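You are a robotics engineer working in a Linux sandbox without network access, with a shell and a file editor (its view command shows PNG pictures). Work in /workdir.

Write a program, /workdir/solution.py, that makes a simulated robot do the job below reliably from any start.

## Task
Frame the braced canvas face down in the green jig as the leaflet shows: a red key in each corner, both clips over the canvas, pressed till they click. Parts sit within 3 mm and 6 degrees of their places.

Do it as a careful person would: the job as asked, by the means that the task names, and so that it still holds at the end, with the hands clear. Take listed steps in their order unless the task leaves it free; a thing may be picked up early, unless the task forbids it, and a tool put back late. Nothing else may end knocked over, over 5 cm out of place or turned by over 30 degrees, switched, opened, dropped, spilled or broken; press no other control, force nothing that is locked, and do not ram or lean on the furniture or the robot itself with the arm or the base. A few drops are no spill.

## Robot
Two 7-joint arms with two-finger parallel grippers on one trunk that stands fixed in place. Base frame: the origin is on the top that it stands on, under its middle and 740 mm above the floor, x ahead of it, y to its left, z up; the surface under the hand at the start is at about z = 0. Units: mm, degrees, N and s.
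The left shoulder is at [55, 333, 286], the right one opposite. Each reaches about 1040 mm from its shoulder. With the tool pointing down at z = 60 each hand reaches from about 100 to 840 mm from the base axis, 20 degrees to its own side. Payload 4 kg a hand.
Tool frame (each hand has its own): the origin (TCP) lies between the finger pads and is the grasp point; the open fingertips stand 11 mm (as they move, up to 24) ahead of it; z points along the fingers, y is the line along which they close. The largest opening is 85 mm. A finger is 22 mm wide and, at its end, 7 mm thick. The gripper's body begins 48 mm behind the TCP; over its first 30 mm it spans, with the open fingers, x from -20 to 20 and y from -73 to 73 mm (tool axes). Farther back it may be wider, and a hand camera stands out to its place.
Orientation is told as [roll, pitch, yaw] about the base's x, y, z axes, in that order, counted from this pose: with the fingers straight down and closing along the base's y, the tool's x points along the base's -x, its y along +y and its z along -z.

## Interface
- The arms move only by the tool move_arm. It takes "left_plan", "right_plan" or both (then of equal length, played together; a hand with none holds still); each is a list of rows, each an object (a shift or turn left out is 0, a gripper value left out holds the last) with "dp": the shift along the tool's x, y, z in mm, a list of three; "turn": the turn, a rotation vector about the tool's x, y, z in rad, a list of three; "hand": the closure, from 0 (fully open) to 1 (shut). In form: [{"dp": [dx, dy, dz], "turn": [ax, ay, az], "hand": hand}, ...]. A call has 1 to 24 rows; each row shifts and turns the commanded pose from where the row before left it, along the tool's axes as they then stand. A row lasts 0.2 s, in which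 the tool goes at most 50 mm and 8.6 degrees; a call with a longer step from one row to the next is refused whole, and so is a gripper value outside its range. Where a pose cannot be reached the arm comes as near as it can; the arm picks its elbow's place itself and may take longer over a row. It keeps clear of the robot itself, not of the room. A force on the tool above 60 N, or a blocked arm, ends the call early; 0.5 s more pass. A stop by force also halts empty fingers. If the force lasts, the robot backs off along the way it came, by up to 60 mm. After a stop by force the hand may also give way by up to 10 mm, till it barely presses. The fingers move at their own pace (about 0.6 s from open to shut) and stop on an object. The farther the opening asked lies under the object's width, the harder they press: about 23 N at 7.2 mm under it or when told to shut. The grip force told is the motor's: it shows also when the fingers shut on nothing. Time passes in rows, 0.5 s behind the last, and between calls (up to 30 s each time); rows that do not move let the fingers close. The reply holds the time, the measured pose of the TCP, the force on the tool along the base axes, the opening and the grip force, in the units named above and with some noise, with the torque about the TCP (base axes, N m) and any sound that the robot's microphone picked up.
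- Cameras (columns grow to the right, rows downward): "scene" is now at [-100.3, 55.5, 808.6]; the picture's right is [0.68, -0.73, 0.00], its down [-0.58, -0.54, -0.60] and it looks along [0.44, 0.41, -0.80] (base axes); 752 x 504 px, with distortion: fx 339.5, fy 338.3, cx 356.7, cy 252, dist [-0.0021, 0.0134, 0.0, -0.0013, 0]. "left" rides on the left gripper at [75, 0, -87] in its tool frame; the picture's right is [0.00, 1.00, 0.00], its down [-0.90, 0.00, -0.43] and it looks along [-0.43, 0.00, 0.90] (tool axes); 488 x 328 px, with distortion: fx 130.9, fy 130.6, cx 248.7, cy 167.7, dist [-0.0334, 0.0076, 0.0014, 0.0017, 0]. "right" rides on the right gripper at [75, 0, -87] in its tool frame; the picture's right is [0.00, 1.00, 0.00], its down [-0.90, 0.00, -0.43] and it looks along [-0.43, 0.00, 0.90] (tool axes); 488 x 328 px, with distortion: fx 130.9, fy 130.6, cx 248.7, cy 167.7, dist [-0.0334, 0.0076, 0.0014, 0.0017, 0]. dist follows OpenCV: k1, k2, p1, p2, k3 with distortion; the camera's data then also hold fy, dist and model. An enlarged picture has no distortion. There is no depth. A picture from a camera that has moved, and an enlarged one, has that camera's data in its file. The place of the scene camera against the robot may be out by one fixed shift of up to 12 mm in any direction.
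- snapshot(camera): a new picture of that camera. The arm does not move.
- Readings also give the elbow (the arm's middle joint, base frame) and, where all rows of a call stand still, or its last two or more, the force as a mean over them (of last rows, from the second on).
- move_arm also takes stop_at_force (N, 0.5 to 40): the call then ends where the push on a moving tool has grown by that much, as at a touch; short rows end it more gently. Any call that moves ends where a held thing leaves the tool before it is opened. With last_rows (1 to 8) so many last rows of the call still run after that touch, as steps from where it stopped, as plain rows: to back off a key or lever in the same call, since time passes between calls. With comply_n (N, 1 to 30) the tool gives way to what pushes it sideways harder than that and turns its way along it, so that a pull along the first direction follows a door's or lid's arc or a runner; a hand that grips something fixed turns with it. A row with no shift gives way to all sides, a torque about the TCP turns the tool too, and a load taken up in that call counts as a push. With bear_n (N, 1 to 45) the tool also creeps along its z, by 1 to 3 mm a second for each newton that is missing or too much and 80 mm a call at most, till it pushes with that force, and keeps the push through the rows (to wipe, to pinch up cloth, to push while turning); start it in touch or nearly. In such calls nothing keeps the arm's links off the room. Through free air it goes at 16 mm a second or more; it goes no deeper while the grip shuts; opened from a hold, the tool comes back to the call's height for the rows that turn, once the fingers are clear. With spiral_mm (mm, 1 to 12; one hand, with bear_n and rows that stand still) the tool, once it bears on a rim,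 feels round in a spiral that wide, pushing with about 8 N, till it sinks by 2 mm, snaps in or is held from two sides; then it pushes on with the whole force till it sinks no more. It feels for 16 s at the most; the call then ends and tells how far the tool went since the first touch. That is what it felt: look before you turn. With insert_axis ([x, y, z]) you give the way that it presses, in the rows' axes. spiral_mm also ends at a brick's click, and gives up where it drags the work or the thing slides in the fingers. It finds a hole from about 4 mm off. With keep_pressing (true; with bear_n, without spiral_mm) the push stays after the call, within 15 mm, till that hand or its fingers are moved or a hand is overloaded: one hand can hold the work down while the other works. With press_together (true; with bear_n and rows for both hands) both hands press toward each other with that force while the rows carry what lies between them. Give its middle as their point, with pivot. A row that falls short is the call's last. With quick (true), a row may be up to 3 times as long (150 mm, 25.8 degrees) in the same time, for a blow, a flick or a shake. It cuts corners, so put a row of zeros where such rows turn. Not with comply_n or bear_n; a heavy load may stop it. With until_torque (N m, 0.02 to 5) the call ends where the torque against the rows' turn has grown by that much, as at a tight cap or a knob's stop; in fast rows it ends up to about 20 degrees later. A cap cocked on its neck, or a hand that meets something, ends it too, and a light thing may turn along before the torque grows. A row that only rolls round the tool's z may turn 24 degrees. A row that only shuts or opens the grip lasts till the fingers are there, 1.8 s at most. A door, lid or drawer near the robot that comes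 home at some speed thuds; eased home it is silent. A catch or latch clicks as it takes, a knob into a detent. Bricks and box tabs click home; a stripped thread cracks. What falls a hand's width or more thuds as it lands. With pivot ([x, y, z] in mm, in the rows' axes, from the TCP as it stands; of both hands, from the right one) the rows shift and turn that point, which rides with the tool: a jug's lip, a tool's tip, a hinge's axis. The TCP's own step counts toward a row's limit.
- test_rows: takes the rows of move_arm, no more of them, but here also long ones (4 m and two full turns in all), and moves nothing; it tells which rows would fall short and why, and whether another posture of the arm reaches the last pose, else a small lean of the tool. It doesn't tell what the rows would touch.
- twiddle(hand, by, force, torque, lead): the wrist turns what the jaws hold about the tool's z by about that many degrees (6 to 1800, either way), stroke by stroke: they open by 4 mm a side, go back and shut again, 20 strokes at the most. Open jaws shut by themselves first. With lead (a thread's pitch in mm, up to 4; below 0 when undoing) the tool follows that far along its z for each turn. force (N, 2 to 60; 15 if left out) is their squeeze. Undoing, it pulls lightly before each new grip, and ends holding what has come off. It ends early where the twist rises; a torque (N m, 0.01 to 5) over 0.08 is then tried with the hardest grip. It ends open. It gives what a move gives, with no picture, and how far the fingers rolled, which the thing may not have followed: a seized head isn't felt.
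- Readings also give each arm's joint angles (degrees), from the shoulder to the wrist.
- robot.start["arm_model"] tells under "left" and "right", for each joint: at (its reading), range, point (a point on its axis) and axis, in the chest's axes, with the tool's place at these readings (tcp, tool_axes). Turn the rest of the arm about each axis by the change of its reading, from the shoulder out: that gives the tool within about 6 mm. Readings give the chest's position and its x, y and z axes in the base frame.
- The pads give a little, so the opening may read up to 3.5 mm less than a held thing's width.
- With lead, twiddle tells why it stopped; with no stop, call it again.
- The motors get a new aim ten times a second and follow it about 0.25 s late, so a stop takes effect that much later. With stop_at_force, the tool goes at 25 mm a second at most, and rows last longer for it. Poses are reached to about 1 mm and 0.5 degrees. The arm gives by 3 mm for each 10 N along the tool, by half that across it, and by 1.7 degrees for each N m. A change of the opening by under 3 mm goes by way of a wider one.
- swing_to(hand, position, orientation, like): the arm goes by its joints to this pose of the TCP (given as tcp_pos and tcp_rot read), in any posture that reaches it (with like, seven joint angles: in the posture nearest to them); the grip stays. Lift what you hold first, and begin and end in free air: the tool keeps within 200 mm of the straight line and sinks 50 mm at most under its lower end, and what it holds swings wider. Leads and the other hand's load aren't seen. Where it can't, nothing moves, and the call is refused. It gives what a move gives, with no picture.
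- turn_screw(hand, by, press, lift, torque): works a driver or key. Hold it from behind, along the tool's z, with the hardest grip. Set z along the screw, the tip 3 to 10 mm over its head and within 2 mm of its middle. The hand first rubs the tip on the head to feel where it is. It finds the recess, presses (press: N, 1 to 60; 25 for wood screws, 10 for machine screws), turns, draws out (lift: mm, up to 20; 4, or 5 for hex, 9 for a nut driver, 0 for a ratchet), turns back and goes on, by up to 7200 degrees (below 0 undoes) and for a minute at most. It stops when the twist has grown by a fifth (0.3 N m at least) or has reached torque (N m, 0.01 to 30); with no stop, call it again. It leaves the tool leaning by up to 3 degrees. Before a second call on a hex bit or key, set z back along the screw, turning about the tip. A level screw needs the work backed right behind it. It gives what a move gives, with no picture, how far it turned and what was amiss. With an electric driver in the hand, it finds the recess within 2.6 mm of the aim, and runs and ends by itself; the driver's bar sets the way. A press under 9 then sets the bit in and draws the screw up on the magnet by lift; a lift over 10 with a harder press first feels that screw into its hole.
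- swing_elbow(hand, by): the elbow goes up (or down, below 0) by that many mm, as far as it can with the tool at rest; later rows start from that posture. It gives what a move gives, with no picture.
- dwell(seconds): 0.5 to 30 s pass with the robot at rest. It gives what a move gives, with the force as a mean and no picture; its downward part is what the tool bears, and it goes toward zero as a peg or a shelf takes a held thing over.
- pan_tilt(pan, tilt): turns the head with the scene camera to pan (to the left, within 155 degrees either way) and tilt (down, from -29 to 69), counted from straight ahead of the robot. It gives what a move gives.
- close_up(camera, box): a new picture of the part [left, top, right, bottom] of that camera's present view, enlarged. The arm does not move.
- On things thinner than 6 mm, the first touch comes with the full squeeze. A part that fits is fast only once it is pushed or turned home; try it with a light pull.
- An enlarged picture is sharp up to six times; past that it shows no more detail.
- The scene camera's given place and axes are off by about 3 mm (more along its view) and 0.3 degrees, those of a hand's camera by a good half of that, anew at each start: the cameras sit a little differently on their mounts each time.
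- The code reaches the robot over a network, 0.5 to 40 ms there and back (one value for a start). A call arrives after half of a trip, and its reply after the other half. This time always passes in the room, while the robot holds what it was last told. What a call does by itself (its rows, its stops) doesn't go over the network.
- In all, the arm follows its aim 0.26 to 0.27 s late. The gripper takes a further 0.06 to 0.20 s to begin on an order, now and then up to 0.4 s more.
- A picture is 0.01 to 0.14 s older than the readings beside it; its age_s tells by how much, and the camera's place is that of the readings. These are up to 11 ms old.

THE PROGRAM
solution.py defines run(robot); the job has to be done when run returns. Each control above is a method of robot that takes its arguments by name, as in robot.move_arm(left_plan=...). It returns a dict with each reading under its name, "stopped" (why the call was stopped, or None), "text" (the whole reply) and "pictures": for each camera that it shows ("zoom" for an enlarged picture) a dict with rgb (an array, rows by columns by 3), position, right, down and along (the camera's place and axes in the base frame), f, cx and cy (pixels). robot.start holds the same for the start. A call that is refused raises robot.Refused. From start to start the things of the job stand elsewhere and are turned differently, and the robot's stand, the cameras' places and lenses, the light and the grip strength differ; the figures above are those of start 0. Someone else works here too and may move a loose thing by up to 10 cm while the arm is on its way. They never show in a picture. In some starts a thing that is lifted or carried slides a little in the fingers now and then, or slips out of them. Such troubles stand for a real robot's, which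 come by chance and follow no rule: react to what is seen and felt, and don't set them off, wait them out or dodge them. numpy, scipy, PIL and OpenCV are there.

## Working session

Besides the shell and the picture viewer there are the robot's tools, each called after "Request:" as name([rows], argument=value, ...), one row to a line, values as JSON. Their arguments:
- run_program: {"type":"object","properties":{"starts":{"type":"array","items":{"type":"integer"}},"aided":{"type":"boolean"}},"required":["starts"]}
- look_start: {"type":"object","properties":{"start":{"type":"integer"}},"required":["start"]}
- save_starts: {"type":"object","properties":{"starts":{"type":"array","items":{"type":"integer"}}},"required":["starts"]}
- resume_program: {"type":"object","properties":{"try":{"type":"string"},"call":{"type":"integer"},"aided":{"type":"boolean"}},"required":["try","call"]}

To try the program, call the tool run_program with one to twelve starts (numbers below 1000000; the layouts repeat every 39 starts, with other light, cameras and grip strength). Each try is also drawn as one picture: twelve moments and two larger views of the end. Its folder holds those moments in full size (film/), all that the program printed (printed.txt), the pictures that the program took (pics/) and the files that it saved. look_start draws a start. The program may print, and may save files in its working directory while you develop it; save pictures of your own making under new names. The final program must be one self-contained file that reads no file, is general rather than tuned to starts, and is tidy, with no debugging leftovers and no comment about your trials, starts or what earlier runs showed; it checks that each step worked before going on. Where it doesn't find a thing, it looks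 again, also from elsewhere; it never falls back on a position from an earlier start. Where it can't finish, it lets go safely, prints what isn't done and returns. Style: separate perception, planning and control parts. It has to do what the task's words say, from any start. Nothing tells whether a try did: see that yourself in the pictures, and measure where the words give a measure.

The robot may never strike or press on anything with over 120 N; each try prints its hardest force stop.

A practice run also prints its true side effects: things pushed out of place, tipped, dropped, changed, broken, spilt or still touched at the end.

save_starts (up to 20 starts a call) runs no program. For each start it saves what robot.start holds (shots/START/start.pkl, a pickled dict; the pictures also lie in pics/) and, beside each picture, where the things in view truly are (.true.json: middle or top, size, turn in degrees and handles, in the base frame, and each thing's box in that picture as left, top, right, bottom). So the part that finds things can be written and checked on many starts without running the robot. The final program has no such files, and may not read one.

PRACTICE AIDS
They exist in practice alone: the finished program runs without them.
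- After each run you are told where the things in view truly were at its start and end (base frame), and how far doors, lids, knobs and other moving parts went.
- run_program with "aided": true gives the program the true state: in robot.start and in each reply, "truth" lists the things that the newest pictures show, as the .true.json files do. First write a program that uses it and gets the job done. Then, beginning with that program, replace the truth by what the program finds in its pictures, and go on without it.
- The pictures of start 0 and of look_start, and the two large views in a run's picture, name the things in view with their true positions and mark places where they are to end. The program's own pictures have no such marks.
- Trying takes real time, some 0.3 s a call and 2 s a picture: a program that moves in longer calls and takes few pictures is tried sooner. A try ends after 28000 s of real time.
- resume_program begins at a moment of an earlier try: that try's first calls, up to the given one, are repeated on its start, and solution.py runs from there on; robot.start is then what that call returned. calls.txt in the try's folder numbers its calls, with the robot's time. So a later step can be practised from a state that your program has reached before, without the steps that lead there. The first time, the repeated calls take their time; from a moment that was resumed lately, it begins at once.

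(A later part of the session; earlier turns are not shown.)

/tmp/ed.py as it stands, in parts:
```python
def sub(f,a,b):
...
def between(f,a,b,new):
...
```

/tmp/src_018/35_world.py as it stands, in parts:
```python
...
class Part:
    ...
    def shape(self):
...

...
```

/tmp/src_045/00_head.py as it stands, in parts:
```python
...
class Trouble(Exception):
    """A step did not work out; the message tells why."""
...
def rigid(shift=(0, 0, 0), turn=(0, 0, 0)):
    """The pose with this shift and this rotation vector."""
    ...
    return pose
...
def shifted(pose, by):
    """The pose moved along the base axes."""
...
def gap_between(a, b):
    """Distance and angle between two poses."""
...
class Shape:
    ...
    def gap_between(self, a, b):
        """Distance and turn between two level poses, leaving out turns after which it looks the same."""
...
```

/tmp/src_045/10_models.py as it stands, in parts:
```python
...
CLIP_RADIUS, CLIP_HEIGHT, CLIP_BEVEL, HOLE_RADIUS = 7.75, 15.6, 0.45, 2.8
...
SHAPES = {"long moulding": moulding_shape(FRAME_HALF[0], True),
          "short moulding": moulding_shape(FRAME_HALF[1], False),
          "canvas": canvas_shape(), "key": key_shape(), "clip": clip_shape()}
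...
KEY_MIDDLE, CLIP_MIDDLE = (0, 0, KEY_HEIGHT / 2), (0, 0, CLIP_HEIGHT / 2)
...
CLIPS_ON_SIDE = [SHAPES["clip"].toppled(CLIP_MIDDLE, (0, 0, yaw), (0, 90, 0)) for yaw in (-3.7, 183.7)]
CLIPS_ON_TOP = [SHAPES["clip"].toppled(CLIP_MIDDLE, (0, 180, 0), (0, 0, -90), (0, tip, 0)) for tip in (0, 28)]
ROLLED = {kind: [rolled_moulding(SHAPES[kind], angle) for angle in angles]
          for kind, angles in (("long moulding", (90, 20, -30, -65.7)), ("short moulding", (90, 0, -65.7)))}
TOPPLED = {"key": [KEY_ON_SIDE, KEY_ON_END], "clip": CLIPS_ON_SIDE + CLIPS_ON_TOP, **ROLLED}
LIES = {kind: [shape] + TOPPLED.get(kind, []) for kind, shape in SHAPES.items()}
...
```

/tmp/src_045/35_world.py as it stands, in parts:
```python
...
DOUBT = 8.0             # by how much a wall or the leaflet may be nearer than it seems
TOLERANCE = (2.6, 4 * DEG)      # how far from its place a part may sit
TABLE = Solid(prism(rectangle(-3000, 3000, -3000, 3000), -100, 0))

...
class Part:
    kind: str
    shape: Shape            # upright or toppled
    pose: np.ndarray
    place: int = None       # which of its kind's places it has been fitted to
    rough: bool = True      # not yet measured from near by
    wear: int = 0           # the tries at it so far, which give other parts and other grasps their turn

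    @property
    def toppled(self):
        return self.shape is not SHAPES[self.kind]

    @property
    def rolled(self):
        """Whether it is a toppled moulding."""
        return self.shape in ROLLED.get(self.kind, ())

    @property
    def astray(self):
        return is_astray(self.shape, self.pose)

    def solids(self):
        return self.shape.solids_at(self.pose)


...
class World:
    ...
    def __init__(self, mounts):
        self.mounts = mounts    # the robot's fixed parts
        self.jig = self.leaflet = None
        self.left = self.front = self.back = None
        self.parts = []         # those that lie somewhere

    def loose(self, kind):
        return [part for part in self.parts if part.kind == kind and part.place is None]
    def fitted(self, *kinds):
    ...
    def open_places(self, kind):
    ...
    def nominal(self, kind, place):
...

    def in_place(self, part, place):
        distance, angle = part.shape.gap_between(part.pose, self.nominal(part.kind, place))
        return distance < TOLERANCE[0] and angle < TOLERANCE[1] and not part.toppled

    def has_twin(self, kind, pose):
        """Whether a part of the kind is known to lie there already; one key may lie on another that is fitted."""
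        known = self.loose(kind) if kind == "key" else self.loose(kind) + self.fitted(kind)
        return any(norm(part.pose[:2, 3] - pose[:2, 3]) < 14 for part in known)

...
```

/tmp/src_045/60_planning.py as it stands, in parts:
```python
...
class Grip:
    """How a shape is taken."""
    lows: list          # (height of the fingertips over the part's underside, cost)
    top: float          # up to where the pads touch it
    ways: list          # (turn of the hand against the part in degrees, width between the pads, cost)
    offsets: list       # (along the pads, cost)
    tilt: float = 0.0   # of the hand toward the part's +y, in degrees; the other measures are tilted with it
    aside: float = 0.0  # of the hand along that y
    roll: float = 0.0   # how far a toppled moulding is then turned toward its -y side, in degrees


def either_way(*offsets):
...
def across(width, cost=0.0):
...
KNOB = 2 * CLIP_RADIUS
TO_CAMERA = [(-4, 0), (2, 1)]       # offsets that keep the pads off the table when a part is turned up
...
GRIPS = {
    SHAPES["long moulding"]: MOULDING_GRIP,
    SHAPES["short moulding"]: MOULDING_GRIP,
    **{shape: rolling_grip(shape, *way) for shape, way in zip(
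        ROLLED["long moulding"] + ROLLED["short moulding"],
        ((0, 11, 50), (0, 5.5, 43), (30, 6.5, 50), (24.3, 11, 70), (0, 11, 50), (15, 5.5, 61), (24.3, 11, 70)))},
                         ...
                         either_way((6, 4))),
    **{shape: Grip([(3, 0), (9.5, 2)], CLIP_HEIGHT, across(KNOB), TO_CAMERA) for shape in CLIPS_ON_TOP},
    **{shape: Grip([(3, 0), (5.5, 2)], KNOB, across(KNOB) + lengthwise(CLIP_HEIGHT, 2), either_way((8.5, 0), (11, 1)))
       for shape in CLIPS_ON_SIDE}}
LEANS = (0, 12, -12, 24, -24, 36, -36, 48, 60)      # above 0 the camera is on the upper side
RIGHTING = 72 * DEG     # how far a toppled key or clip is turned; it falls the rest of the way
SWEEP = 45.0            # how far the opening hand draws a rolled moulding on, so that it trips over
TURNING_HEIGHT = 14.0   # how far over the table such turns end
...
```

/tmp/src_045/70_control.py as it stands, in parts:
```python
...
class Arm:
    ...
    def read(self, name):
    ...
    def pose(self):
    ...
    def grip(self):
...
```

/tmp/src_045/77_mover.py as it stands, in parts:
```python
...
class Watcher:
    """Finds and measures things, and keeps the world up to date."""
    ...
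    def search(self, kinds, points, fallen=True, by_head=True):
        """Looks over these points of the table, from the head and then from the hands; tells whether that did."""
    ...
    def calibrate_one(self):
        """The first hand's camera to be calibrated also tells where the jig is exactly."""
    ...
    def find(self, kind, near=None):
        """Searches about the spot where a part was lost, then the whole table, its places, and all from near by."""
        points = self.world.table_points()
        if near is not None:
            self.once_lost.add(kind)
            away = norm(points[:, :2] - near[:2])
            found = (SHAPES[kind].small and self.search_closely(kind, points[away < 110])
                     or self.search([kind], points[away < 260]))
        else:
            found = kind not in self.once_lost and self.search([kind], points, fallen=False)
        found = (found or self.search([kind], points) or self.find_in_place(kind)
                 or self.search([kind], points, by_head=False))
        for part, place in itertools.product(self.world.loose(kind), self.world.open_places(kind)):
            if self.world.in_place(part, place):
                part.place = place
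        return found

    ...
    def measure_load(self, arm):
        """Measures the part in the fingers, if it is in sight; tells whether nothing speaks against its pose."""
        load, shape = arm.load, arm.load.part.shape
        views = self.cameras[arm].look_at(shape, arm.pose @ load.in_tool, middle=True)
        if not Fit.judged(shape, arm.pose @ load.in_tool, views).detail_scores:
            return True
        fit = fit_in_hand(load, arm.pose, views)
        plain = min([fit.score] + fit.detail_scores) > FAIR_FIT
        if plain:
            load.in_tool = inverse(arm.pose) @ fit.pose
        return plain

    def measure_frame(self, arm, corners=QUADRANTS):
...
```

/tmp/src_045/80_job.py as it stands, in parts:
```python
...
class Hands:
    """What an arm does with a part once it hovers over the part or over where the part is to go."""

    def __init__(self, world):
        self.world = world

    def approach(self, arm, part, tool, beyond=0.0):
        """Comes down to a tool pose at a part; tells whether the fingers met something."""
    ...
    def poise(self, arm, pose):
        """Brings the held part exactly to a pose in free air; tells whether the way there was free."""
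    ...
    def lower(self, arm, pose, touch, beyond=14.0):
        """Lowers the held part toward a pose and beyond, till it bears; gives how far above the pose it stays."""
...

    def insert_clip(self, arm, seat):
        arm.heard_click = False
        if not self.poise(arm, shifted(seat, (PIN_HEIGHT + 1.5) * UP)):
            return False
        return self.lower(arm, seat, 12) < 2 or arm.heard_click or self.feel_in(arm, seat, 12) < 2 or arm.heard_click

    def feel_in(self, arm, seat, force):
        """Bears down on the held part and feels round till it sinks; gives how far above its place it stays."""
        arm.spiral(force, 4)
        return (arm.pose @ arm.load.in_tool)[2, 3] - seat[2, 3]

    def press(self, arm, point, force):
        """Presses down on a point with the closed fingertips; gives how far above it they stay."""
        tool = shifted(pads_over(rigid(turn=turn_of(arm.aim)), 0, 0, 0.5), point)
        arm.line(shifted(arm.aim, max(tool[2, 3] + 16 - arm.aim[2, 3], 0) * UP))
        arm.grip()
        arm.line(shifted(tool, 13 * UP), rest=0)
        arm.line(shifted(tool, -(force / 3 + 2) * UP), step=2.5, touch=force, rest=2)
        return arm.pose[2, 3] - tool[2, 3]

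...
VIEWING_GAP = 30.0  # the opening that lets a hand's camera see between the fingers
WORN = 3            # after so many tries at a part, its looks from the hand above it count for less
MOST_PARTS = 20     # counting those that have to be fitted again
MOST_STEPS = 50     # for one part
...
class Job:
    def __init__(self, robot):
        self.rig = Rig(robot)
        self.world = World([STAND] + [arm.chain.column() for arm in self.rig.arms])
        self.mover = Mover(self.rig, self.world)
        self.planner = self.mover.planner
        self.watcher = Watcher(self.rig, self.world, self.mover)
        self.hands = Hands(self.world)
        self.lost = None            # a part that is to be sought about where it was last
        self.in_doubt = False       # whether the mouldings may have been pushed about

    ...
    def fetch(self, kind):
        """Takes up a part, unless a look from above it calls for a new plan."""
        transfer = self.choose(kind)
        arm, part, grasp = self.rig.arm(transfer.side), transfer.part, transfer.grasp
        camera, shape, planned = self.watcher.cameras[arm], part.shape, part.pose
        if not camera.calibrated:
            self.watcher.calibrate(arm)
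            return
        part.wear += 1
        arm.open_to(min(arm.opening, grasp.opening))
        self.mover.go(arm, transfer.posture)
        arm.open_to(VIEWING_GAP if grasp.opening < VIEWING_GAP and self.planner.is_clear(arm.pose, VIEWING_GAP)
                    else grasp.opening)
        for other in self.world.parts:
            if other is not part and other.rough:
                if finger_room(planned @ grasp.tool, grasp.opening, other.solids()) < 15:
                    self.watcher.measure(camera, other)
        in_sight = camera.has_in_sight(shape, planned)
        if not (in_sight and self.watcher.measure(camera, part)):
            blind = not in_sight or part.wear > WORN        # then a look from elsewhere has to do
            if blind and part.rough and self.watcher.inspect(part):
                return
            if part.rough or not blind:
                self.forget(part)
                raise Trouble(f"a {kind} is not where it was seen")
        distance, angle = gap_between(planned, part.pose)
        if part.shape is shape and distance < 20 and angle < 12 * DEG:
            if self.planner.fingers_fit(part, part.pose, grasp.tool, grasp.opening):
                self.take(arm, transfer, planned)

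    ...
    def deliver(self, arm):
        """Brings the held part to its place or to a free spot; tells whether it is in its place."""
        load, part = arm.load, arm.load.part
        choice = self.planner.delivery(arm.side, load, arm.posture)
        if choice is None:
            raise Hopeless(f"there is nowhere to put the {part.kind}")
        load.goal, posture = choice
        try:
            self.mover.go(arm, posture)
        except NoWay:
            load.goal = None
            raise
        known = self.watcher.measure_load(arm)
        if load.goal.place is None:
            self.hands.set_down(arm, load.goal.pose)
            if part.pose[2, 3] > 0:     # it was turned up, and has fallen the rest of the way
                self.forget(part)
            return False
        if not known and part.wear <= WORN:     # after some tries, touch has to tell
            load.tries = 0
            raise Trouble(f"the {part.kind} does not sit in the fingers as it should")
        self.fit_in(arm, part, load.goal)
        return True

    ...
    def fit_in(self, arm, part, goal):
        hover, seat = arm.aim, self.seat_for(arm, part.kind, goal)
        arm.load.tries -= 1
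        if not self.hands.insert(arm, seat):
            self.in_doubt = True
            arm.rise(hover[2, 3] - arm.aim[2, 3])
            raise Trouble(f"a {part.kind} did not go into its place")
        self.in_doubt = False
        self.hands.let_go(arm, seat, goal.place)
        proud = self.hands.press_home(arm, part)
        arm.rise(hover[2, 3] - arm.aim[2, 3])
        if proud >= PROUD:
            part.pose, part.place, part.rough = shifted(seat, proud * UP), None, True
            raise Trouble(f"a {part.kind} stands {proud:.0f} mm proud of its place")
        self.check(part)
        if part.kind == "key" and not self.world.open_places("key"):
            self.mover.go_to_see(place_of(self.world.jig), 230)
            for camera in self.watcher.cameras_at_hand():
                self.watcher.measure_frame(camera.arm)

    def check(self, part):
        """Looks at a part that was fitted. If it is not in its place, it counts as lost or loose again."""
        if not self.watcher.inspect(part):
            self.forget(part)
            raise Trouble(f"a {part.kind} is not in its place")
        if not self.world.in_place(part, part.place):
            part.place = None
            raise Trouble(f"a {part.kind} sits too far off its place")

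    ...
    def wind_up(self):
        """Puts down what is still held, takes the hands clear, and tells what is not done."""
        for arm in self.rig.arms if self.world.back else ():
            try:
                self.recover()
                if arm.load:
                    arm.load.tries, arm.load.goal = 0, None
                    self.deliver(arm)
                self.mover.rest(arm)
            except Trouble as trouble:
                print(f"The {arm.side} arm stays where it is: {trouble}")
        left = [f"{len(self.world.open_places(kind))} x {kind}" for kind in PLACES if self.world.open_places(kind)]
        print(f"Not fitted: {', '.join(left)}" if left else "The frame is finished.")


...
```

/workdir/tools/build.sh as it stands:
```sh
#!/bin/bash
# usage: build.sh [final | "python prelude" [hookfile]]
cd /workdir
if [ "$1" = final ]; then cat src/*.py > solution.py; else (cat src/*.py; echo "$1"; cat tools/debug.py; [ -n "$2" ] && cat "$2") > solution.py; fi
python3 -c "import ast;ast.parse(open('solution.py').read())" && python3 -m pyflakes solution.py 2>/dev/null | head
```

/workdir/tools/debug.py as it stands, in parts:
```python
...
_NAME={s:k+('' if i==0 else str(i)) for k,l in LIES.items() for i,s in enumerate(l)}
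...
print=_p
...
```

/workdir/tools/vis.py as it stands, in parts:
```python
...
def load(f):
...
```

```bash
cd /workdir; sed -n 330,560p src/60_planning.py
```

```text
@lru_cache(maxsize=None)
def gripper_skin(opening):
    return np.vstack([solid.points(5) for solid in gripper_solids(opening)])


def finger_room(tool, opening, bodies, height=40.0):
    """The least distance from the gripper, up to a height over the TCP, to the bodies."""
    points = apply(tool, gripper_skin(opening))
    points = points[points[:, 2] < tool[2, 3] + height]
    return min([body.distance(points).min(initial=np.inf) for body in bodies], default=np.inf)


def held_pose(part, grasp, tool):
    """A part's pose in the tool frame once the pads have squared it up and centred it."""
    x, _, z = apply(inverse(tool), place_of(part.pose))
    pose = inverse(grasp.tool)
    pose[[0, 2], 3] = x, z
    return pose


def lift_from(pose):
    return max(HOVER - pose[2, 3], 45.0)


class Planner:
    """Chooses what an arm is to do. While one arm works, the other is at rest."""

    def __init__(self, world, chains):
        self.world, self.chains = world, chains
        self.random = np.random.default_rng(0)

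    def other_chain(self, side):
        return next(chain for name, chain in self.chains.items() if name != side)

    def rest(self, side):
        return resting_posture(self.world, self.chains[side], self.other_chain(side))

    def space(self, side):
        other = self.other_chain(side)
        return Space(self.world, self.chains[side], other.body(resting_posture(self.world, other, self.chains[side])))

    def targets(self, part):
        """Where a part is wanted: in an open place or, if it is toppled, where it can be set up again."""
        turns = part.shape.like_turns
        if not part.toppled:
            return [Goal(self.world.seat(part.kind, place) @ turn, place)
                    for place in self.world.open_places(part.kind) for turn in turns]
        tilt = rigid(turn=(GRIPS[part.shape].roll * DEG, 0, 0) if part.rolled else (0, -RIGHTING, 0))
        tilt = shifted(tilt, (TURNING_HEIGHT - part.shape.corners_at(tilt)[:, 2].min()) * UP)
        if part.rolled:
            return [Goal(spot @ tilt) for spot in self.handiest(self.free_spots(part, 5), np.s_[:60:3])]
        spots = np.array([flat(x, y) for x, y in np.unique(self.free_spots(part, 45)[:, :2, 3], axis=0)])
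        return [Goal(spot @ flat(0, 0, 0, yaw * DEG) @ tilt @ turn)
                for spot in self.handiest(spots, np.s_[:6:5]) for yaw in range(0, 360, 45) for turn in turns]

    def handiest(self, poses, ranks):
        """For each arm, the poses of these ranks when sorted by how easy they are to work at."""
        places = poses.reshape(-1, 4, 4)[:, :2, 3]
        costs = [np.abs(norm(places - chain.shoulder[:2]) - 560) + 0.3 * norm(places - self.world.jig[:2, 3])
                 for chain in self.chains.values()]
        return [poses[i] for cost in costs for i in np.argsort(cost)[ranks]]

    def fingers_fit(self, part, pose, tool, opening):
        """Whether the open fingers would have room around the part, if it lay at the pose."""
        point = place_of(pose @ tool)
        bodies = self.world.things(part, point, 110) + part.shape.solids_at(pose) + [TABLE]
        return finger_room(pose @ tool, opening, bodies) > FINGER_MARGIN and all(
            self.is_clear(shifted(pose @ tool, lift * UP), opening) for lift in (0, lift_from(pose)))

    def is_clear(self, tool, opening):
        """Whether the gripper keeps off the leaflet and the robot's fixed parts."""
        near = [body for body in self.world.fixtures() if body.distance(place_of(tool)) < 130]
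        skin, axes = gripper_skin(opening), [chain.shoulder[:2] for chain in self.chains.values()]
        limits = np.where(skin[:, 2] > fingertip(opening) - PAD_LENGTH, *COLUMN_LIMITS)
        return (np.all(cdist(axes, apply(tool, skin)[:, :2]) > limits)
                and finger_room(tool, opening, near, np.inf) > FINGER_MARGIN)

    def stances(self, space, part, pose, tool, opening):
        onward = [sweep_from(pose) - TURNING_HEIGHT * UP] if is_on_edge(part, pose) else []
        postures, costs = space.stances(pose @ tool, lift_from(pose), onward)
        fit = len(postures) and self.fingers_fit(part, pose, tool, opening)
        return (postures, costs) if fit else (postures[:0], costs[:0])

    def deliveries(self, space, part, grasp, goals):
        """(goal, postures over it, their costs) for the goals that a part can be brought to in a grasp."""
        options = []
        for goal in goals:
            sinks = POCKET_DEPTH * (part.kind == "key" and goal.place is not None)      # further than the fingers go
            options.append((goal, *self.stances(space, part, shifted(goal.pose, sinks * UP), grasp.tool,
                                                grasp.width + RELEASE_PLAY)))
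        return [option for option in options if len(option[1])]

    def direct(self, parts, goals, starts, choices, limit=np.inf):
        """The cheapest way to take one of the parts to one of the goals, in one of the grasps to choose from.

        `starts` holds, for each arm that may do it, its posture and the cost of calling on it.
        """
        best, spaces = None, {side: self.space(side) for side in starts}
        for grasp, side in itertools.product(choices, starts) if goals else ():
            if grasp.cost > min(limit, best.grasp.cost + 1.2 if best else np.inf):
                break
            posture, first_cost = starts[side]
            picks = [(part, *self.stances(spaces[side], part, part.pose, grasp.tool, grasp.opening)) for part in parts]
            picks = [pick for pick in picks if len(pick[1])]
            puts = self.deliveries(spaces[side], picks[0][0], grasp, goals) if picks else []
            for (part, hovers, costs), (goal, overs, put_costs) in itertools.product(picks, puts):
                wear = part.wear * self.random.uniform(0.1, 0.5)
                totals = (first_cost + grasp.cost + wear + costs + travel(posture, hovers)[0]
                          + (travel(hovers, overs) + put_costs).min(1))
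                if best is None or totals.min() < best.cost:
                    best = Transfer(totals.min(), side, part, grasp, hovers[totals.argmin()], goal)
        return best

    def room_for(self, part, poses, outline):
        """For each of some poses of a part at one height, the room between an outline of it and all else."""
        world = self.world
        outlines = (outline * [1, 1, 0] + 3 * UP) @ poses[:, :3, :3].transpose(0, 2, 1) + poses[:, None, :3, 3]
        things = [solid for solid in world.things(part) if solid.corners[:, 2].max() > poses[0, 2, 3] + 1]
        room = [body.distance(outlines) for body in things + world.furniture() + world.fixtures()]
        return np.min(room + [apply(inverse(world.jig), outlines)[..., 1] - world.front - 20], 0).min(1)

    def free_spots(self, part, room=12):
        """Poses on the table with room around them for the part and the fingers."""
        world = self.world
        spots = itertools.product(np.arange(world.left + 100, OWN_RIGHT - part.shape.radius, 40),
                                  np.arange(world.front + 80, world.back - 100, 40),
                                  np.arange(0, part.shape.period, np.pi / 4))
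        poses = np.array([world.jig @ flat(x, y, 0, yaw) for x, y, yaw in spots])
        for stride in (9, 1):
            poses = poses[self.room_for(part, poses, footprint(part.shape)[::stride]) > room] if len(poses) else poses
        return poses

    def drag_goals(self, part, reach, play):
        """Spots, `reach` away, to which a part can be drawn untouched, and where the fingers have `play` around it."""
        spaces, spare, found = [self.space(side) for side in self.chains], min(reach / 4, play - 8), []
        choices = [grasp for grasp in grasps(part.shape) if grasp.opening < grasp.width + 12][:80]
        for shift in at_height(circle(reach, corners=16), 0):
            way = np.array([shifted(part.pose, share * shift) for share in np.linspace(0, 1, 5 + reach // 10)])
            room = self.room_for(part, way, part.shape.skin)
            if room.min() > min(room[0], spare, 4) - 0.5 and room[-1] > spare and any(
                    len(self.stances(space, part, way[-1], grasp.tool, grasp.width + play)[0])
                    for grasp in choices for space in spaces):
                found.append((room[-1], Goal(way[-1])))
        return [goal for _, goal in sorted(found, key=lambda option: -option[0])[:4]]

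    def finishers(self, part, targets, count=4):
        """The best (grasp, side) in which a part can be brought to one of its targets."""
        spaces = {side: self.space(side) for side in self.chains}
        return list(itertools.islice(((grasp, side) for grasp, side in itertools.product(grasps(part.shape), spaces)
                                      if self.deliveries(spaces[side], part, grasp, targets)), count))

    def staging_goals(self, part, first, finishers, count=8):
        """Free spots in reach of the first arm at which the part can be taken in a finishing grasp."""
        spaces = {side: self.space(side) for side in self.chains}

        def awkwardness(pose):
            sides = {first, finishers[0][1]}
            return (max(abs(norm(pose[:2, 3] - self.chains[side].shoulder[:2]) - 460) for side in sides)
                    + 0.15 * norm(place_of(pose) - place_of(self.world.jig)))
        spots = sorted(self.free_spots(part), key=awkwardness)[:200]
        good = (Goal(pose) for pose in spots if any(
            len(self.stances(spaces[side], part, pose, grasp.tool, grasp.opening)[0]) for grasp, side in finishers))
        return list(itertools.islice(good, count))

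    def transfer(self, parts, starts):
        """What to do next with one of some like parts: take it to a target or to a handier spot, or draw it free."""
        def cheapest(options):
            return min(filter(None, options), key=lambda option: option.cost, default=None)

        def staging(choices):
            return cheapest(self.direct([part], self.staging_goals(part, side, finishers), {side: start}, choices)
                            for part, (side, start) in itertools.product(parts, starts.items()))

        def dragging(play):
            options = (cheapest(self.direct([part], self.drag_goals(part, reach, play), starts, touches(shape))
                                for part in parts) for reach in (45, 28, 80, 15, 160, 240))
            return next(filter(None, options), None)

        shape, targets = parts[0].shape, self.targets(parts[0])
        finishers = self.finishers(parts[0], targets)
        if not finishers:
            return None
        safe = [grasp for grasp in grasps(shape) if grasp.cost < RISKY]
        risky = grasps(shape)[len(safe):]
        return (self.direct(parts, targets, starts, safe, max(4.0, finishers[-1][0].cost + 0.1))
                or staging(safe)
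                or self.direct(parts, targets, starts, safe)
                or dragging(23) or dragging(10)
                or staging(risky))

    def goals_for(self, side, load):
        """Lists of goals for a held part, the most wanted first."""
        part = load.part
        targets = self.targets(part)
        if load.goal:
            yield [goal for goal in [load.goal] if load.tries or goal.place is None]
            yield targets if load.tries else []
        finishers = self.finishers(part, targets)
        yield self.staging_goals(part, side, finishers, 20) if finishers else []
        yield [Goal(pose) for pose in self.random.permutation(self.free_spots(part))[:150]]

    def delivery(self, side, load, posture):
        """Where to bring a held part, and the posture over that goal; None if there is nowhere."""
        for goals in self.goals_for(side, load):
            options = [(cost, goal, over)
                       for goal, overs, costs in self.deliveries(self.space(side), load.part, load.grasp, goals)
                       for over, cost in zip(overs, costs + travel(posture, overs)[0])]
            if options:
                return min(options, key=lambda option: option[0])[1:]
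        return None

    def lookouts(self, side, points, distance, posture):
        """(cost, posture, yaw) from which a hand's camera looks at the points, the cheapest first."""
        space, points, found = self.space(side), np.atleast_2d(points), []
        for yaw, lean in itertools.product(range(-180, 180, 30), (0, 20, -20, -35)):
            tool = leaning(yaw, lean)
            tool = shifted(tool, points.mean(0) - apply(tool @ CAMERA_MOUNT, distance * SIGHT_LINE))
            postures, costs = space.stances(tool)
            free = space.clearance(postures) > 8 if len(postures) else []
            if any(free):
                costs = costs[free] + travel(posture, postures[free])[0]
                best, eye = postures[free][costs.argmin()], place_of(tool @ CAMERA_MOUNT)
                bodies = self.world.fixtures() + [space.bodies, space.chain.body(best, with_hand=False)]
                hidden = np.any([body.hides(points + 5 * UP, eye) for body in bodies], 0).mean()
                found += [(costs.min() + abs(lean) / 30 + 8 * hidden, best, yaw * DEG)] if hidden < 0.8 else []
        return sorted(found, key=lambda lookout: lookout[0])
```

```bash
cd /workdir; python3 - <<'EOF'
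import glob,re,collections
C=collections.defaultdict(collections.Counter)
for f in sorted(glob.glob('runs/0[2-4]*/trace.txt')):
    L=open(f).read().splitlines()
    for i,l in enumerate(L):
        m=re.search(r'inhand (clip\d|key\d)',l)
        if m:
            nxt=None
            for k in L[i+1:]:
                if 'inhand' in k: break
                mm=re.search(r'PLAN (clip\d?|key\d?) ',k)
                if mm: nxt=mm.group(1); break
            C[m.group(1)][nxt]+=1
            if m.group(1) in('clip3','clip4'): print(f.split('/')[1],m.group(1),'->',nxt)
for k,v in sorted(C.items()): print(k,dict(v))
EOF
```

```text
033_start199 clip3 -> clip3
033_start199 clip3 -> clip2
043_start339 clip4 -> clip4
043_start339 clip4 -> clip4
043_start339 clip4 -> clip4
043_start339 clip4 -> clip4
043_start339 clip4 -> clip4
clip1 {'clip1': 2, 'clip': 5}
clip2 {'clip': 8, 'clip2': 3}
clip3 {'clip3': 1, 'clip2': 1}
clip4 {'clip4': 5}
key1 {'key1': 3, 'key': 17}
key2 {'key': 2, 'key2': 1}
```

```bash
cd /workdir; ls tools; cat tools/hook_drop.py | head -40; grep -h "PLAN.*lean -36\|PLAN.*lean 60\|PLAN.*lean 48" runs/0[34]*/trace.txt | cut -c1-130 | head -12; grep -n -A12 "inhand clip3" runs/033_start199/trace.txt | cut -c1-150 | head -40
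```

```text
base.py
brief.sh
build.sh
debug.py
dev.py
ex1.py
ex2.py
final_036.py
hook_drop.py
hook_off.py
hook_roll.py
jigs.pkl
kin.py
landings.py
logmont.py
mech.py
mech_run.py
mont.py
plan_all.py
recs.py
scans.py
show.py
showrec.py
stress.py
tr.sh
unused.py
vis.py
# practice only: let keys and clips fall, to exercise the recovery
_DROPS=dict(globals().get('DROPS',{'key':2,'clip':4}))
_R=[None]
def _drop(job,arm,reach):
    part=arm.load.part
    if _R[0] is None: _R[0]=np.random.default_rng(int(np.sum(job.rig.robot.start['pictures']['scene']['rgb'],dtype=np.int64)))
    r=_R[0]
    for _ in range(20):
        shift=np.r_[r.uniform(-reach,reach,2),r.uniform(0,12)]
        axis=r.uniform(0,2*np.pi); tilt=r.uniform(0,25)*DEG*np.array([np.cos(axis),np.sin(axis),0])
        T=rigid(place_of(arm.aim)+shift,tilt)@shifted(arm.aim,-place_of(arm.aim))
        q,miss=arm.chain.settle(arm.posture[None],T)
        if miss[0]<1 and job.planner.space(arm.side).clearance(q,True)[0]>8 and arm.chain.within_range(q,5*DEG)[0] and job.planner.is_clear(T,40):
            arm.swing(q[0],T); break
    _DROPS[part.kind]-=1
    _p('DROP',part.kind,place_of(arm.pose),len(LOG))
    arm.open_to(arm.opening+8); arm.grip()
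    raise Trouble('dropped in practice')
_ml=Watcher.measure_load
def _ml2(w,arm):
    job=_JOB[0]; part=arm.load.part
    if _DROPS.get(part.kind,0)>0 and arm.load.goal.place is not None and (int(w.rig.reading['time']*7)%4 or part.kind=='clip'):
        _drop(job,arm,40)
    return _ml(w,arm)
Watcher.measure_load=_ml2
_pk=Hands.pick
def _pk2(h,arm,part,grasp,goal):
    _pk(h,arm,part,grasp,goal)
    if _DROPS.get(part.kind,0)>0 and not part.astray and int(arm.rig.reading['time']*7)%4==0: _drop(_JOB[0],arm,25)
Hands.pick=_pk2
[ 441|252] PLAN key left (59.6 404.6 0.0|47.8) -> None (90.2 478.5 0.0|47.8) lean 60 gc 7.0 open 0 cost 10.3 17.6s
[ 471|255] PLAN key left (59.6 404.6 0.0|47.8) -> None (133.5 435.2 0.0|47.8) lean 60 gc 7.0 open 0 cost 9.6 17.3s
[ 502|259] PLAN key left (59.5 405.7 0.0|47.5) -> None (133.4 436.4 0.0|47.5) lean 60 gc 5.0 open 0 cost 8.6 17.6s
[ 556|277] PLAN key left (103.4 426.4 0.0|43.7) -> None (145.0 443.7 0.0|43.7) lean -36 gc 3.0 open 0 cost 6.2 11.2s
[ 353|229] PLAN key left (59.7 404.7 0.0|48.6) -> None (14.7 404.7 0.0|48.6) lean 60 gc 7.0 open 0 cost 9.7 13.0s
[ 394|236] PLAN key left (61.7 405.3 0.0|48.2) -> None (135.6 435.9 0.0|48.2) lean 60 gc 5.0 open 0 cost 8.6 19.2s
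[ 448|252] PLAN key left (111.4 431.8 0.0|36.3) -> None (128.7 473.4 0.0|36.3) lean -36 gc 3.0 open 0 cost 6.1 10.5s
[ 432|257] PLAN key left (60.1 405.2 0.0|46.7) -> None (134.0 435.8 0.0|46.7) lean 60 gc 5.0 open 0 cost 7.8 17.2s
[ 466|263] PLAN key left (59.7 405.4 0.0|46.8) -> None (133.6 436.0 0.0|46.8) lean 60 gc 5.0 open 0 cost 8.5 18.4s
[ 524|278] PLAN key right (128.2 434.0 0.0|46.6) -> None (362.9 219.4 0.0|-90.0) lean -36 gc 4.2 open 31 cost 10.1 1.7s
[ 535|280] PLAN key right (128.2 434.0 0.0|46.6) -> None (123.0 19.3 0.0|45.0) lean 48 gc 5.7 open 40 cost 10.6 2.5s
[ 705|407] PLAN clip left (130.2 351.6 0.0|-153.6) -> None (123.0 -140.7 0.0|-180.0) lean -36 gc 8.2 open 34 cost 11.7 8.3s
151:[ 548|363]   inhand clip3 0.77:0.77 (0.2 -0.1 0.8|0.0 -0.1 -0.2) [144]
152-[ 554|365]   lower left -0.8 part-seat (-0.3 -0.1 -0.8|-0.1 0.2 0.2) F [-0.2 -0.4  0. ]
153-[ 558|367] PLAN clip3 left (523.4 353.7 0.0|-45.2) -> None (608.3 381.7 21.2|-90.0 t72) lean -12 gc 0.7 open 34 cost 2.9 1.2s
154-[ 562|370]   rec clip3 OK (522.6 354.1 0.0|-45.4) d (-0.8 -0.3 0.0|-0.2) 0.79:0.79  [145]
155-[ 567|373]   grip 16.1 F 38 err [-0.3  0.5 -0.4]
156:[ 582|377]   inhand clip3 0.68:0.68 (-0.5 -0.4 -1.1|-0.2 0.3 -0.1) [146]
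157-[ 589|379]   lower left -14.4 part-seat (-13.6 0.4 -4.6|0.2 -0.2 -0.1) F [-0.7 -1.1  1.3]
158-[ 599|385] see [609.2 382.6   0. ] 148 left 148
159-[ 599|387]   rec clip2 OK (585.0 391.7 0.0|-91.0) d (0.0 0.3 0.0|0.0) 0.71:0.71 alt 0.34 0.38 0.36 [149]
160-[ 599|387] PLAN clip2 left (585.0 391.7 0.0|-91.0) -> None (608.3 381.7 21.4|-90.0 t72) lean -12 gc 1.7 open 34 cost 2.8 3.6s
161-[ 608|390]   rec clip2 OK (584.9 391.7 0.0|-90.5) d (-0.0 -0.1 0.0|0.5) 0.73:0.73 alt 0.46 0.41 0.46 [150]
162-[ 614|393]   grip 15.2 F 39 err [-0.1 -0.6  0.7]
163-[ 630|397]   inhand clip2 0.83:0.83 (-0.2 -0.2 -0.3|-0.0 0.0 0.0) [151]
164-[ 637|399]   lower left -13.8 part-seat (-12.8 0.7 -5.3|-0.1 -0.1 0.1) F [ 0.3 -0.2  0.5]
165-[ 646|404] see [609.2 382.6   0. ] 148 left 153
166-[ 646|406]   rec clip OK (609.3 390.0 0.0|90.2) d (0.2 -0.2 0.0|0.3) 0.78:0.78  [154]
167-[ 646|406] PLAN clip left (609.3 390.0 0.0|90.2) -> 1 (406.0 158.9 34.0|44.8) lean 0 gc 0.5 open 34 cost 0.9 0.8s
168-[ 652|409]   rec clip OK (609.3 390.0 0.0|91.2) d (0.0 0.0 0.0|1.0) 0.77:0.77  [155]
```

```bash
cd /workdir; cat src/50_kinematics.py
```

```text
# ======================================================================================
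# Planning, part 1: the arms' kinematics and bodies
# ======================================================================================

TOOL_DOWN = np.diag([-1.0, 1.0, -1.0, 1.0])     # fingers straight down, closing along y
TURN_WEIGHT = 300.0                             # mm that count as much as one radian

# Balls that cover an arm: the joint whose frame carries it (7 is the tool), its place, its radius.
ARM_BALLS = np.array(
    [(1, 0, y, z, 50) for y, z in ((-40, 0), (40, 0), (-28, 70), (28, 70))] + [(1, 0, 0, 140, 56)]
    + [(2, 0, 0, z, 52) for z in (0, 70)] + [(2, 0, y, 140, 48) for y in (-22, 22)]
    + [(3, 0, y, 0, 50) for y in (-32, 32)]
    + [(3, 0, 0, 70, 58), (3, 0, 0, 140, 46), (4, 0, 0, 0, 42), (4, 0, 0, 55, 46)]
    + [(5, 0, y, 0, 42) for y in (-22, 22)] + [(5, 0, 0, 55, 48), (6, 0, 0, 0, 42)]
    + [(7, 0, 0, -160, 46), (7, 55, 0, -155, 36), (7, 0, 0, -110, 46), (7, 72, 0, -100, 32)]
    + [(7, 0, y, -62, 36) for y in (-38, 0, 38)], float)
SHOULDER, ELBOW, FOREARM, HAND, PALM = 2, 9, 11, 19, 23     # where these end or begin among the balls
CAMERA_MOUNT = camera_pose({"position": (75, 0, -87), "right": (0, 1, 0),
                            "down": (-0.9024, 0, -0.431), "along": (-0.431, 0, 0.9024)})

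# What carries the head: a drum, a plate and a pole; and all that with the head itself.
STAND = Balls.joined([Balls.along((0, 0, 10), (0, 0, 50), 54), Balls.along((18, 0, 95), (-110, 0, 95), 42),
                      Balls.along((0, 0, 100), (-130, 0, 660), 24)])
MAST = Balls.joined([STAND, Balls([(-145, 0, 780)], 110)])


def tool_pose(position, roll_pitch_yaw):
    """The pose that a reading of the robot tells."""
    return rigid(position, Rotation.from_euler("xyz", roll_pitch_yaw, degrees=True).as_rotvec()) @ TOOL_DOWN


def roll_pitch_yaw(pose):
    return Rotation.from_matrix((pose @ TOOL_DOWN)[:3, :3]).as_euler("xyz", degrees=True).tolist()


def spins(axis, angles):
    """A stack of rotations about y (axis 1) or z (axis 2)."""
    i, j = (2, 0) if axis == 1 else (0, 1)
    turns = np.zeros((len(angles), 3, 3))
    turns[:, axis, axis] = 1
    turns[:, i, i] = turns[:, j, j] = np.cos(angles)
    turns[:, j, i] = np.sin(angles)
    turns[:, i, j] = -turns[:, j, i]
    return turns


class Chain:
    """One arm. With all joints at zero it stands upright, its axes along z and y in turn."""

    def __init__(self, model, chest):
        pose, points, axes = rigid(chest), [], []
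        for axis, point, reading in zip(unit(np.array(model["axis"])), np.array(model["point"]), model["at"]):
            points.append(apply(pose, point))
            axes.append(pose[:3, :3] @ axis)
            pose = pose @ rigid(point, -reading * DEG * axis) @ rigid(-point)
        self.points = np.vstack(points + [apply(pose, model["tcp"])])
        self.signs = np.round(np.sum(axes, 1))
        self.tool_axes = np.round(pose[:3, :3] @ np.transpose(model["tool_axes"]))
        self.low, self.high = np.transpose(model["range"]) * DEG
        self.shoulder = np.r_[self.points[0, :2], self.points[1, 2]]
        self.upper, self.fore, self.hand = np.diff(self.points[[1, 3, 5, 7], 2])
        self.refused = []       # tool poses that the robot would not go to

    def frames(self, postures):
        """The poses of the seven joints and of the tool, for each posture."""
        postures = np.atleast_2d(postures) * self.signs
        frames = np.tile(np.eye(4), (len(postures), 8, 1, 1))
        turn, place = np.eye(3), self.points[0]
        for j in range(7):
            turn = turn @ spins(2 - j % 2, postures[:, j])
            frames[:, j, :3, :3], frames[:, j, :3, 3] = turn, place
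            place = place + turn @ (self.points[j + 1] - self.points[j])
        frames[:, 7, :3, :3], frames[:, 7, :3, 3] = turn @ self.tool_axes, place
        return frames

    def tools(self, postures):
        return self.frames(postures)[:, 7]

    def settle(self, postures, poses, rounds=4):
        """The nearest postures that give the tool poses, and how far each one misses."""
        for last in range(rounds, -1, -1):
            frames = self.frames(postures)
            tools = frames[:, 7]
            turn = Rotation.from_matrix(poses[..., :3, :3] @ tools[:, :3, :3].transpose(0, 2, 1))
            miss = np.c_[poses[..., :3, 3] - tools[:, :3, 3], TURN_WEIGHT * turn.as_rotvec()]
            if not last:
                return postures, norm(miss)
            axes = np.stack([frames[:, j, :3, 2 - j % 2] * self.signs[j] for j in range(7)], 1)
            levers = tools[:, None, :3, 3] - frames[:, :7, :3, 3]
            rates = np.concatenate([np.cross(axes, levers), TURN_WEIGHT * axes], 2)
            gain = np.linalg.solve(rates.transpose(0, 2, 1) @ rates + 4 * np.eye(6), miss[..., None])
            postures = postures + (rates @ gain)[..., 0].clip(-0.4, 0.4)

    def within_range(self, postures, margin=2 * DEG):
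        return np.all((postures > self.low + margin) & (postures < self.high - margin), -1)

    def postures(self, pose, rolls=np.arange(-75, 76, 15) * DEG):
        """Postures that give the tool pose, for several rolls of the upper arm."""
        wrist = place_of(pose) - self.hand * pose[:3, 2] - self.shoulder
        cosine = (wrist @ wrist - self.upper ** 2 - self.fore ** 2) / (2 * self.upper * self.fore)
        if not np.cos(self.high[3]) < cosine < 0.995:
            return np.zeros((0, 7))
        out = self.fore * np.sqrt(1 - cosine ** 2)
        rolls = rolls[np.abs(out * np.sin(rolls)) < 0.95 * norm(wrist[:2])]
        aside = out * np.sin(rolls)
        ahead = np.sqrt(wrist[:2] @ wrist[:2] - aside ** 2)
        arm = [np.arctan2(wrist[1], wrist[0]) - np.arctan2(aside, ahead),
               np.arctan2(ahead, wrist[2]) - np.arctan2(out * np.cos(rolls), self.upper + self.fore * cosine),
               rolls, np.full(len(rolls), np.arccos(cosine))]
        forearm = spins(2, arm[0]) @ spins(1, arm[1]) @ spins(2, arm[2]) @ spins(1, arm[3])
        rest = forearm.transpose(0, 2, 1) @ pose[:3, :3] @ self.tool_axes.T
        guesses = np.column_stack(arm + [np.arctan2(rest[:, 1, 2], rest[:, 0, 2]), np.arccos(rest[:, 2, 2].clip(-1, 1)),
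                                         np.arctan2(rest[:, 2, 1], -rest[:, 2, 0])])
        postures, miss = self.settle(guesses * self.signs, pose, 3)
        postures = wrap(postures)
        return postures[(miss < 1) & self.within_range(postures)]

    def balls(self, postures, in_tool=np.zeros((0, 4))):
        """Centres (posture, ball, 3) and radii of the arm's balls and of further ones that the tool carries."""
        table = np.vstack([ARM_BALLS, np.c_[np.full(len(in_tool), 7), in_tool]])
        frames = self.frames(postures)[:, table[:, 0].astype(int)]
        return np.einsum("nbij,bj->nbi", frames[..., :3, :3], table[:, 1:4]) + frames[..., :3, 3], table[:, 4]

    def column(self):
        """The part of the arm that stays in place."""
        return Balls.along(self.shoulder * [1, 1, 0], self.shoulder - [0, 0, 40], 50)

    def is_refused(self, pose):
        return any(np.all(np.less(gap_between(pose, other), (6, 8 * DEG))) for other in self.refused)

    def body(self, posture, opening=FULL_OPENING, with_hand=True):
        centres, radii = self.balls(posture, finger_balls(opening))
        end = None if with_hand else HAND
        return Balls.joined([Balls(centres[0, :end], radii[:end]), self.column()])


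def finger_balls(opening):
    inner = opening / 2
    return np.array([(0, s * y, z, radius) for s in (-1, 1) for y, z, radius in
                     ((inner + 12, -25, 25), (inner + 6, fingertip(opening) - 13, 14))])
```

```bash
cd /workdir; python3 - <<'EOF'
exec(open('/tmp/ed.py').read())
# righting of clips on their top
sub('src/60_planning.py','''    roll: float = 0.0   # how far a toppled moulding is then turned toward its -y side, in degrees
''','''    roll: float = 0.0   # how far a toppled moulding is then turned toward its -y side, in degrees
    pitch: float = 72.0     # how far a toppled key or clip is turned up, in degrees; it falls the rest of the way
''')
sub('src/60_planning.py','''    **{shape: Grip([(3, 0), (9.5, 2)], CLIP_HEIGHT, across(KNOB), TO_CAMERA) for shape in CLIPS_ON_TOP},
''','''    CLIP_ON_TOP: Grip([(3, 0), (9.5, 2)], CLIP_HEIGHT, across(KNOB), TO_CAMERA),
    CLIP_TIPPED: Grip([(3, 0), (9.5, 2)], CLIP_HEIGHT, across(KNOB), TO_CAMERA, pitch=TIP),     # is first laid flat
''')
sub('src/60_planning.py','''RIGHTING = 72 * DEG     # how far a toppled key or clip is turned; it falls the rest of the way
''','')
sub('src/60_planning.py','''        turns = part.shape.like_turns
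''','''        turns, grip = part.shape.like_turns, GRIPS[part.shape]
''')
sub('src/60_planning.py','''        tilt = rigid(turn=(GRIPS[part.shape].roll * DEG, 0, 0) if part.rolled else (0, -RIGHTING, 0))
''','''        tilt = rigid(turn=(grip.roll * DEG, 0, 0) if part.rolled else (0, -grip.pitch * DEG, 0))
''')
sub('src/10_models.py','''CLIPS_ON_TOP = [SHAPES["clip"].toppled(CLIP_MIDDLE, (0, 180, 0), (0, 0, -90), (0, tip, 0)) for tip in (0, 28)]
''','''TIP = 28.0      # by how many degrees a clip on its top leans when its tongue rests on the table
CLIP_ON_TOP, CLIP_TIPPED = (SHAPES["clip"].toppled(CLIP_MIDDLE, (0, 180, 0), (0, 0, -90), (0, tip, 0))
                            for tip in (0, TIP))
''')
sub('src/10_models.py','''"clip": CLIPS_ON_SIDE + CLIPS_ON_TOP, **ROLLED}''','''"clip": CLIPS_ON_SIDE + [CLIP_ON_TOP, CLIP_TIPPED], **ROLLED}''')

# clicked clips
sub('src/35_world.py','''TOLERANCE = (2.6, 4 * DEG)      # how far from its place a part may sit
''','''TOLERANCE = (3.0, 6 * DEG)      # how far from its place a part may sit
CLOSE_FIT = (2.6, 4 * DEG)      # the same, less what the pictures may be out by
''')
sub('src/35_world.py','''        self.parts = []         # those that lie somewhere
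''','''        self.parts = []         # those that lie somewhere
        self.clicked = set()    # the places of clips that have clicked onto their pins
''')
between('src/35_world.py','    def in_place(self, part, place):','    def has_twin','''    def in_place(self, part, place, limits=CLOSE_FIT):
        gap = part.shape.gap_between(part.pose, self.nominal(part.kind, place))
        return np.all(np.less(gap, limits)) and not part.toppled

    def is_fast(self, part, place):
        """Whether the frame would come along if the part were lifted: a clip that has clicked, or the canvas under it."""
        held = place in self.clicked if part.kind == "clip" else part.kind == "canvas" and bool(self.clicked)
        return held and self.in_place(part, place, (8, np.inf))

    def may_stay(self, part, place):
        """Whether a part is to be left in a place; a clip only once it has clicked."""
        return self.is_fast(part, place) or part.kind != "clip" and self.in_place(part, place)

''')
sub('src/77_mover.py','''            if self.world.in_place(part, place):
                part.place = place''','''            if self.world.may_stay(part, place):
                part.place = place''')
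sub('src/80_job.py','''        if not self.world.in_place(part, part.place):
            part.place = None''','''        if not self.world.may_stay(part, part.place):
            part.place = None''')
EOF
grep -n "def play" -A6 src/70_control.py; grep -h "heard:" runs/04[0-3]*/trace.txt | sed 's/.*heard:/heard:/' | sort | uniq -c
```

```text
105:    def play(self, rows, **options):
106-        reply = self.rig.call("move_arm", **{f"{self.side}_plan": rows}, **options)
107-        self.heard_click |= bool(re.search(r"heard:.*(snap|click)", reply["text"]))
108-        return reply["stopped"]
109-
110-    def line(self, pose, step=20.0, touch=None, rest=1, **options):
111-        """Goes straight to the pose, or till it pushes with `touch` newtons; tells whether it touched."""
      1 heard: pop
     94 heard: snap
      1 heard: thud
```

```bash
cd /workdir; python3 - <<'EOF'
exec(open('/tmp/ed.py').read())
f='src/80_job.py'
sub(f,'''    def __init__(self, world):
        self.world = world

    def approach''','''    def __init__(self, world, watcher):
        self.world, self.watcher = world, watcher

    def approach''')
sub(f,'Hands(self.world)','Hands(self.world, self.watcher)')
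between(f,'    def insert_clip(self, arm, seat):','    def feel_in','''    def insert_clip(self, arm, seat):
        """Once a clip has clicked it is in, whatever else has happened."""
        arm.heard_click = False
        with suppress(Blocked):
            if self.aim_clip(arm, shifted(seat, (PIN_HEIGHT + 1.5) * UP)):
                if self.lower(arm, seat, 12) < 2 or arm.heard_click or self.feel_in(arm, seat, 12) < 2:
                    return True
        return arm.heard_click

    def aim_clip(self, arm, pose):
        """Poises a clip and takes a last look at it: it may turn in the fingers, but not on its pin."""
        for _ in range(3):
            if not (self.poise(arm, pose) and self.watcher.measure_load(arm)):
                return False
            if np.all(np.less(gap_between(arm.pose @ arm.load.in_tool, pose), (1.2, 2 * DEG))):
                break
        return True

''')
sub(f,'''        if not known and part.wear <= WORN:     # after some tries, touch has to tell
''','''        if not known:
''')
sub(f,'''            raise Trouble(f"a {part.kind} stands {proud:.0f} mm proud of its place")
''','''            raise Trouble(f"a {part.kind} stands {proud:.0f} mm proud of its place")
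        if part.kind == "clip":
            self.world.clicked.add(goal.place)
''')
sub(f,'''        left = [f"{len(self.world.open_places(kind))} x {kind}" for kind in PLACES if self.world.open_places(kind)]
        print(f"Not fitted: {', '.join(left)}" if left else "The frame is finished.")
''','''        world = self.world
        undone = [f"{len(world.open_places(kind))} x {kind} not fitted" for kind in PLACES if world.open_places(kind)]
        undone += [f"a {part.kind} is held fast, but off its place" for part in world.fitted("canvas", "clip")
                   if not world.in_place(part, part.place, TOLERANCE)]
        print(f"Not done: {', '.join(undone)}" if undone else "The frame is finished.")
''')
sub(f,'''WORN = 3            # after so many tries at a part, its looks from the hand above it count for less
''','')
sub('src/77_mover.py','''        """Measures the part in the fingers, if it is in sight; tells whether nothing speaks against its pose."""''',
'''        """Measures the part in the fingers, if it is in sight; tells whether it may be offered to its place."""''')
sub('src/77_mover.py','''        return plain
''','''        return plain or load.part.worn
''')
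sub('src/35_world.py','''    @property
    def astray(self):''','''    @property
    def worn(self):
        """Whether it has been tried so often that its looks from the hand above it count for less than touch."""
        return self.wear > 3

    @property
    def astray(self):''')
sub(f,"blind = not in_sight or part.wear > WORN        # then a look from elsewhere has to do","blind = not in_sight or part.worn       # then a look from elsewhere has to do")
sub('src/35_world.py','''        """Whether the frame would come along if the part were lifted: a clip that has clicked, or the canvas under it."""''',
'''        """Whether the frame would come up with the part: a clip that has clicked, or the canvas under one."""''')
EOF
grep -n "WORN" src/*.py tools/*.py | grep -v final_036; awk 'length>120{print FILENAME": "FNR}' src/*.py
cat > tools/hook_resume.py <<'EOF'
# practice only: take up an earlier try at one of its pictures
import copy
class _Proxy:
    def __init__(s,robot):
        s._r=robot; st=pickle.load(open('/workdir/shots/0/start.pkl','rb'))
        now=robot.dwell(seconds=0.5); s.start={**now,'arm_model':st['arm_model'],'pictures':{c:robot.snapshot(camera=c)['pictures'][c] for c in ('scene','left','right')}}
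    def __getattr__(s,n): return getattr(s._r,n)
_E=pickle.load(open('/workdir/runs/%s/log.pkl'%FROM[0],'rb'))['log'][FROM[1]]
_NAMED={v:k for k,v in _NAME.items()}
def _survey(w):
    world=w.world; world.jig,world.leaflet=_E['jig'],_E['leaflet']; world.left,world.back,world.front=_E['b']
    world.parts=[Part(k.rstrip('1234'),_NAMED[k],P,pl,pl is None) for k,P,pl in _E['parts']]
    world.clicked={p.place for p in world.fitted('clip')}
    w.once_lost={'key','clip'}
Watcher.survey_room=_survey
def _stock(job): job.watcher.calibrate_one(); return True
Job.take_stock=_stock
_run1=run
def run(robot): _run1(_Proxy(robot))
EOF
tools/build.sh "LIMIT=3000; FROM=('043_start339',149)" tools/hook_resume.py; python3 - <<'EOF'
import pickle
L=pickle.load(open('/workdir/runs/043_start339/log.pkl','rb'))['log']
for i in (148,149,150,151): print(i,L[i]['n'],L[i]['cam'],[(k,pl) for k,P,pl in L[i]['parts']],L[i]['load'])
EOF
```

```text
148 357 left [('long moulding', 1), ('long moulding', 0), ('short moulding', 0), ('short moulding', 1), ('key', 1), ('key', 2), ('key', 0), ('key', 3), ('canvas', 0), ('clip', 1)] None
149 358 left [('long moulding', 1), ('long moulding', 0), ('short moulding', 0), ('short moulding', 1), ('key', 1), ('key', 2), ('key', 0), ('key', 3), ('canvas', 0), ('clip', 1)] None
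150 362 right [('long moulding', 1), ('long moulding', 0), ('short moulding', 0), ('short moulding', 1), ('key', 1), ('key', 2), ('key', 0), ('key', 3), ('canvas', 0), ('clip', 1), ('clip4', None)] None
151 363 right [('long moulding', 1), ('long moulding', 0), ('short moulding', 0), ('short moulding', 1), ('key', 1), ('key', 2), ('key', 0), ('key', 3), ('canvas', 0), ('clip', 1), ('clip4', None)] None
```

```bash
cd /workdir; tools/build.sh "LIMIT=3000; FROM=('043_start339',150)" tools/hook_resume.py
```

```text
(no output)
```

Request:
resume_program(try="043_start339", call=358, aided=true)

```text
start 339: the program ran to its end; ended at 779 s after 139 calls; force stops 0; side effects: none; picture: runs/046_start339/film.png
truly, at the start (base frame, mm): long frame moulding middle [60.0, 547.0, 15.0], turned -102.0 degrees; butterfly key middle [491.0, 737.0, 8.0], turned 117.0 degrees; short frame moulding middle [242.0, 306.0, 11.0], turned -10.0 degrees; butterfly key middle [242.0, 664.0, 8.0], turned 0.0 degrees; long frame moulding middle [204.0, 798.0, 15.0], turned -175.0 degrees; butterfly key middle [224.0, 910.0, 8.0], turned -66.0 degrees; short frame moulding middle [275.0, 216.0, 11.0], turned 180.0 degrees; butterfly key middle [475.0, 801.0, 8.0], turned 13.0 degrees; braced canvas middle [393.0, 73.0, 8.0], turned -113.0 degrees; canvas clip middle [226.0, 989.0, 8.0], turned 128.0 degrees; grooved post middle [264.0, -169.0, 79.0], turned 180.0 degrees; grooved post middle [206.0, -169.0, 79.0], turned 180.0 degrees; square pot rim middle [230.0, -63.0, 9.0], turned -90.0 degrees; grooved post middle [264.0, -227.0, 79.0], turned 180.0 degrees; grooved post middle [206.0, -227.0, 79.0], turned 180.0 degrees; post block middle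 [235.0, -198.0, 12.0], turned -90.0 degrees
truly, at the end (base frame, mm): long frame moulding middle [217.0, 500.0, 27.0], turned -90.0 degrees; butterfly key middle [213.0, 393.0, 26.0], turned 135.0 degrees; short frame moulding middle [295.0, 396.0, 23.0], turned 0.0 degrees; butterfly key middle [377.0, 608.0, 26.0], turned -45.0 degrees; long frame moulding middle [374.0, 501.0, 27.0], turned 90.0 degrees; short frame moulding middle [296.0, 604.0, 23.0], turned -180.0 degrees; butterfly key middle [377.0, 394.0, 26.0], turned 45.0 degrees; braced canvas middle [294.0, 500.0, 26.0], turned -90.0 degrees; canvas clip middle [228.0, 500.0, 42.0], turned -90.0 degrees; canvas clip middle [363.0, 501.0, 42.0], turned 90.0 degrees
[ 777|133] The frame is finished.
[ 778|135] END verdict worst 1.3 mm 0.9 deg dz 0.5 not there or unseen: []
[ 778|135] END real 636 cpu 63 pics 56 fitted 11
```

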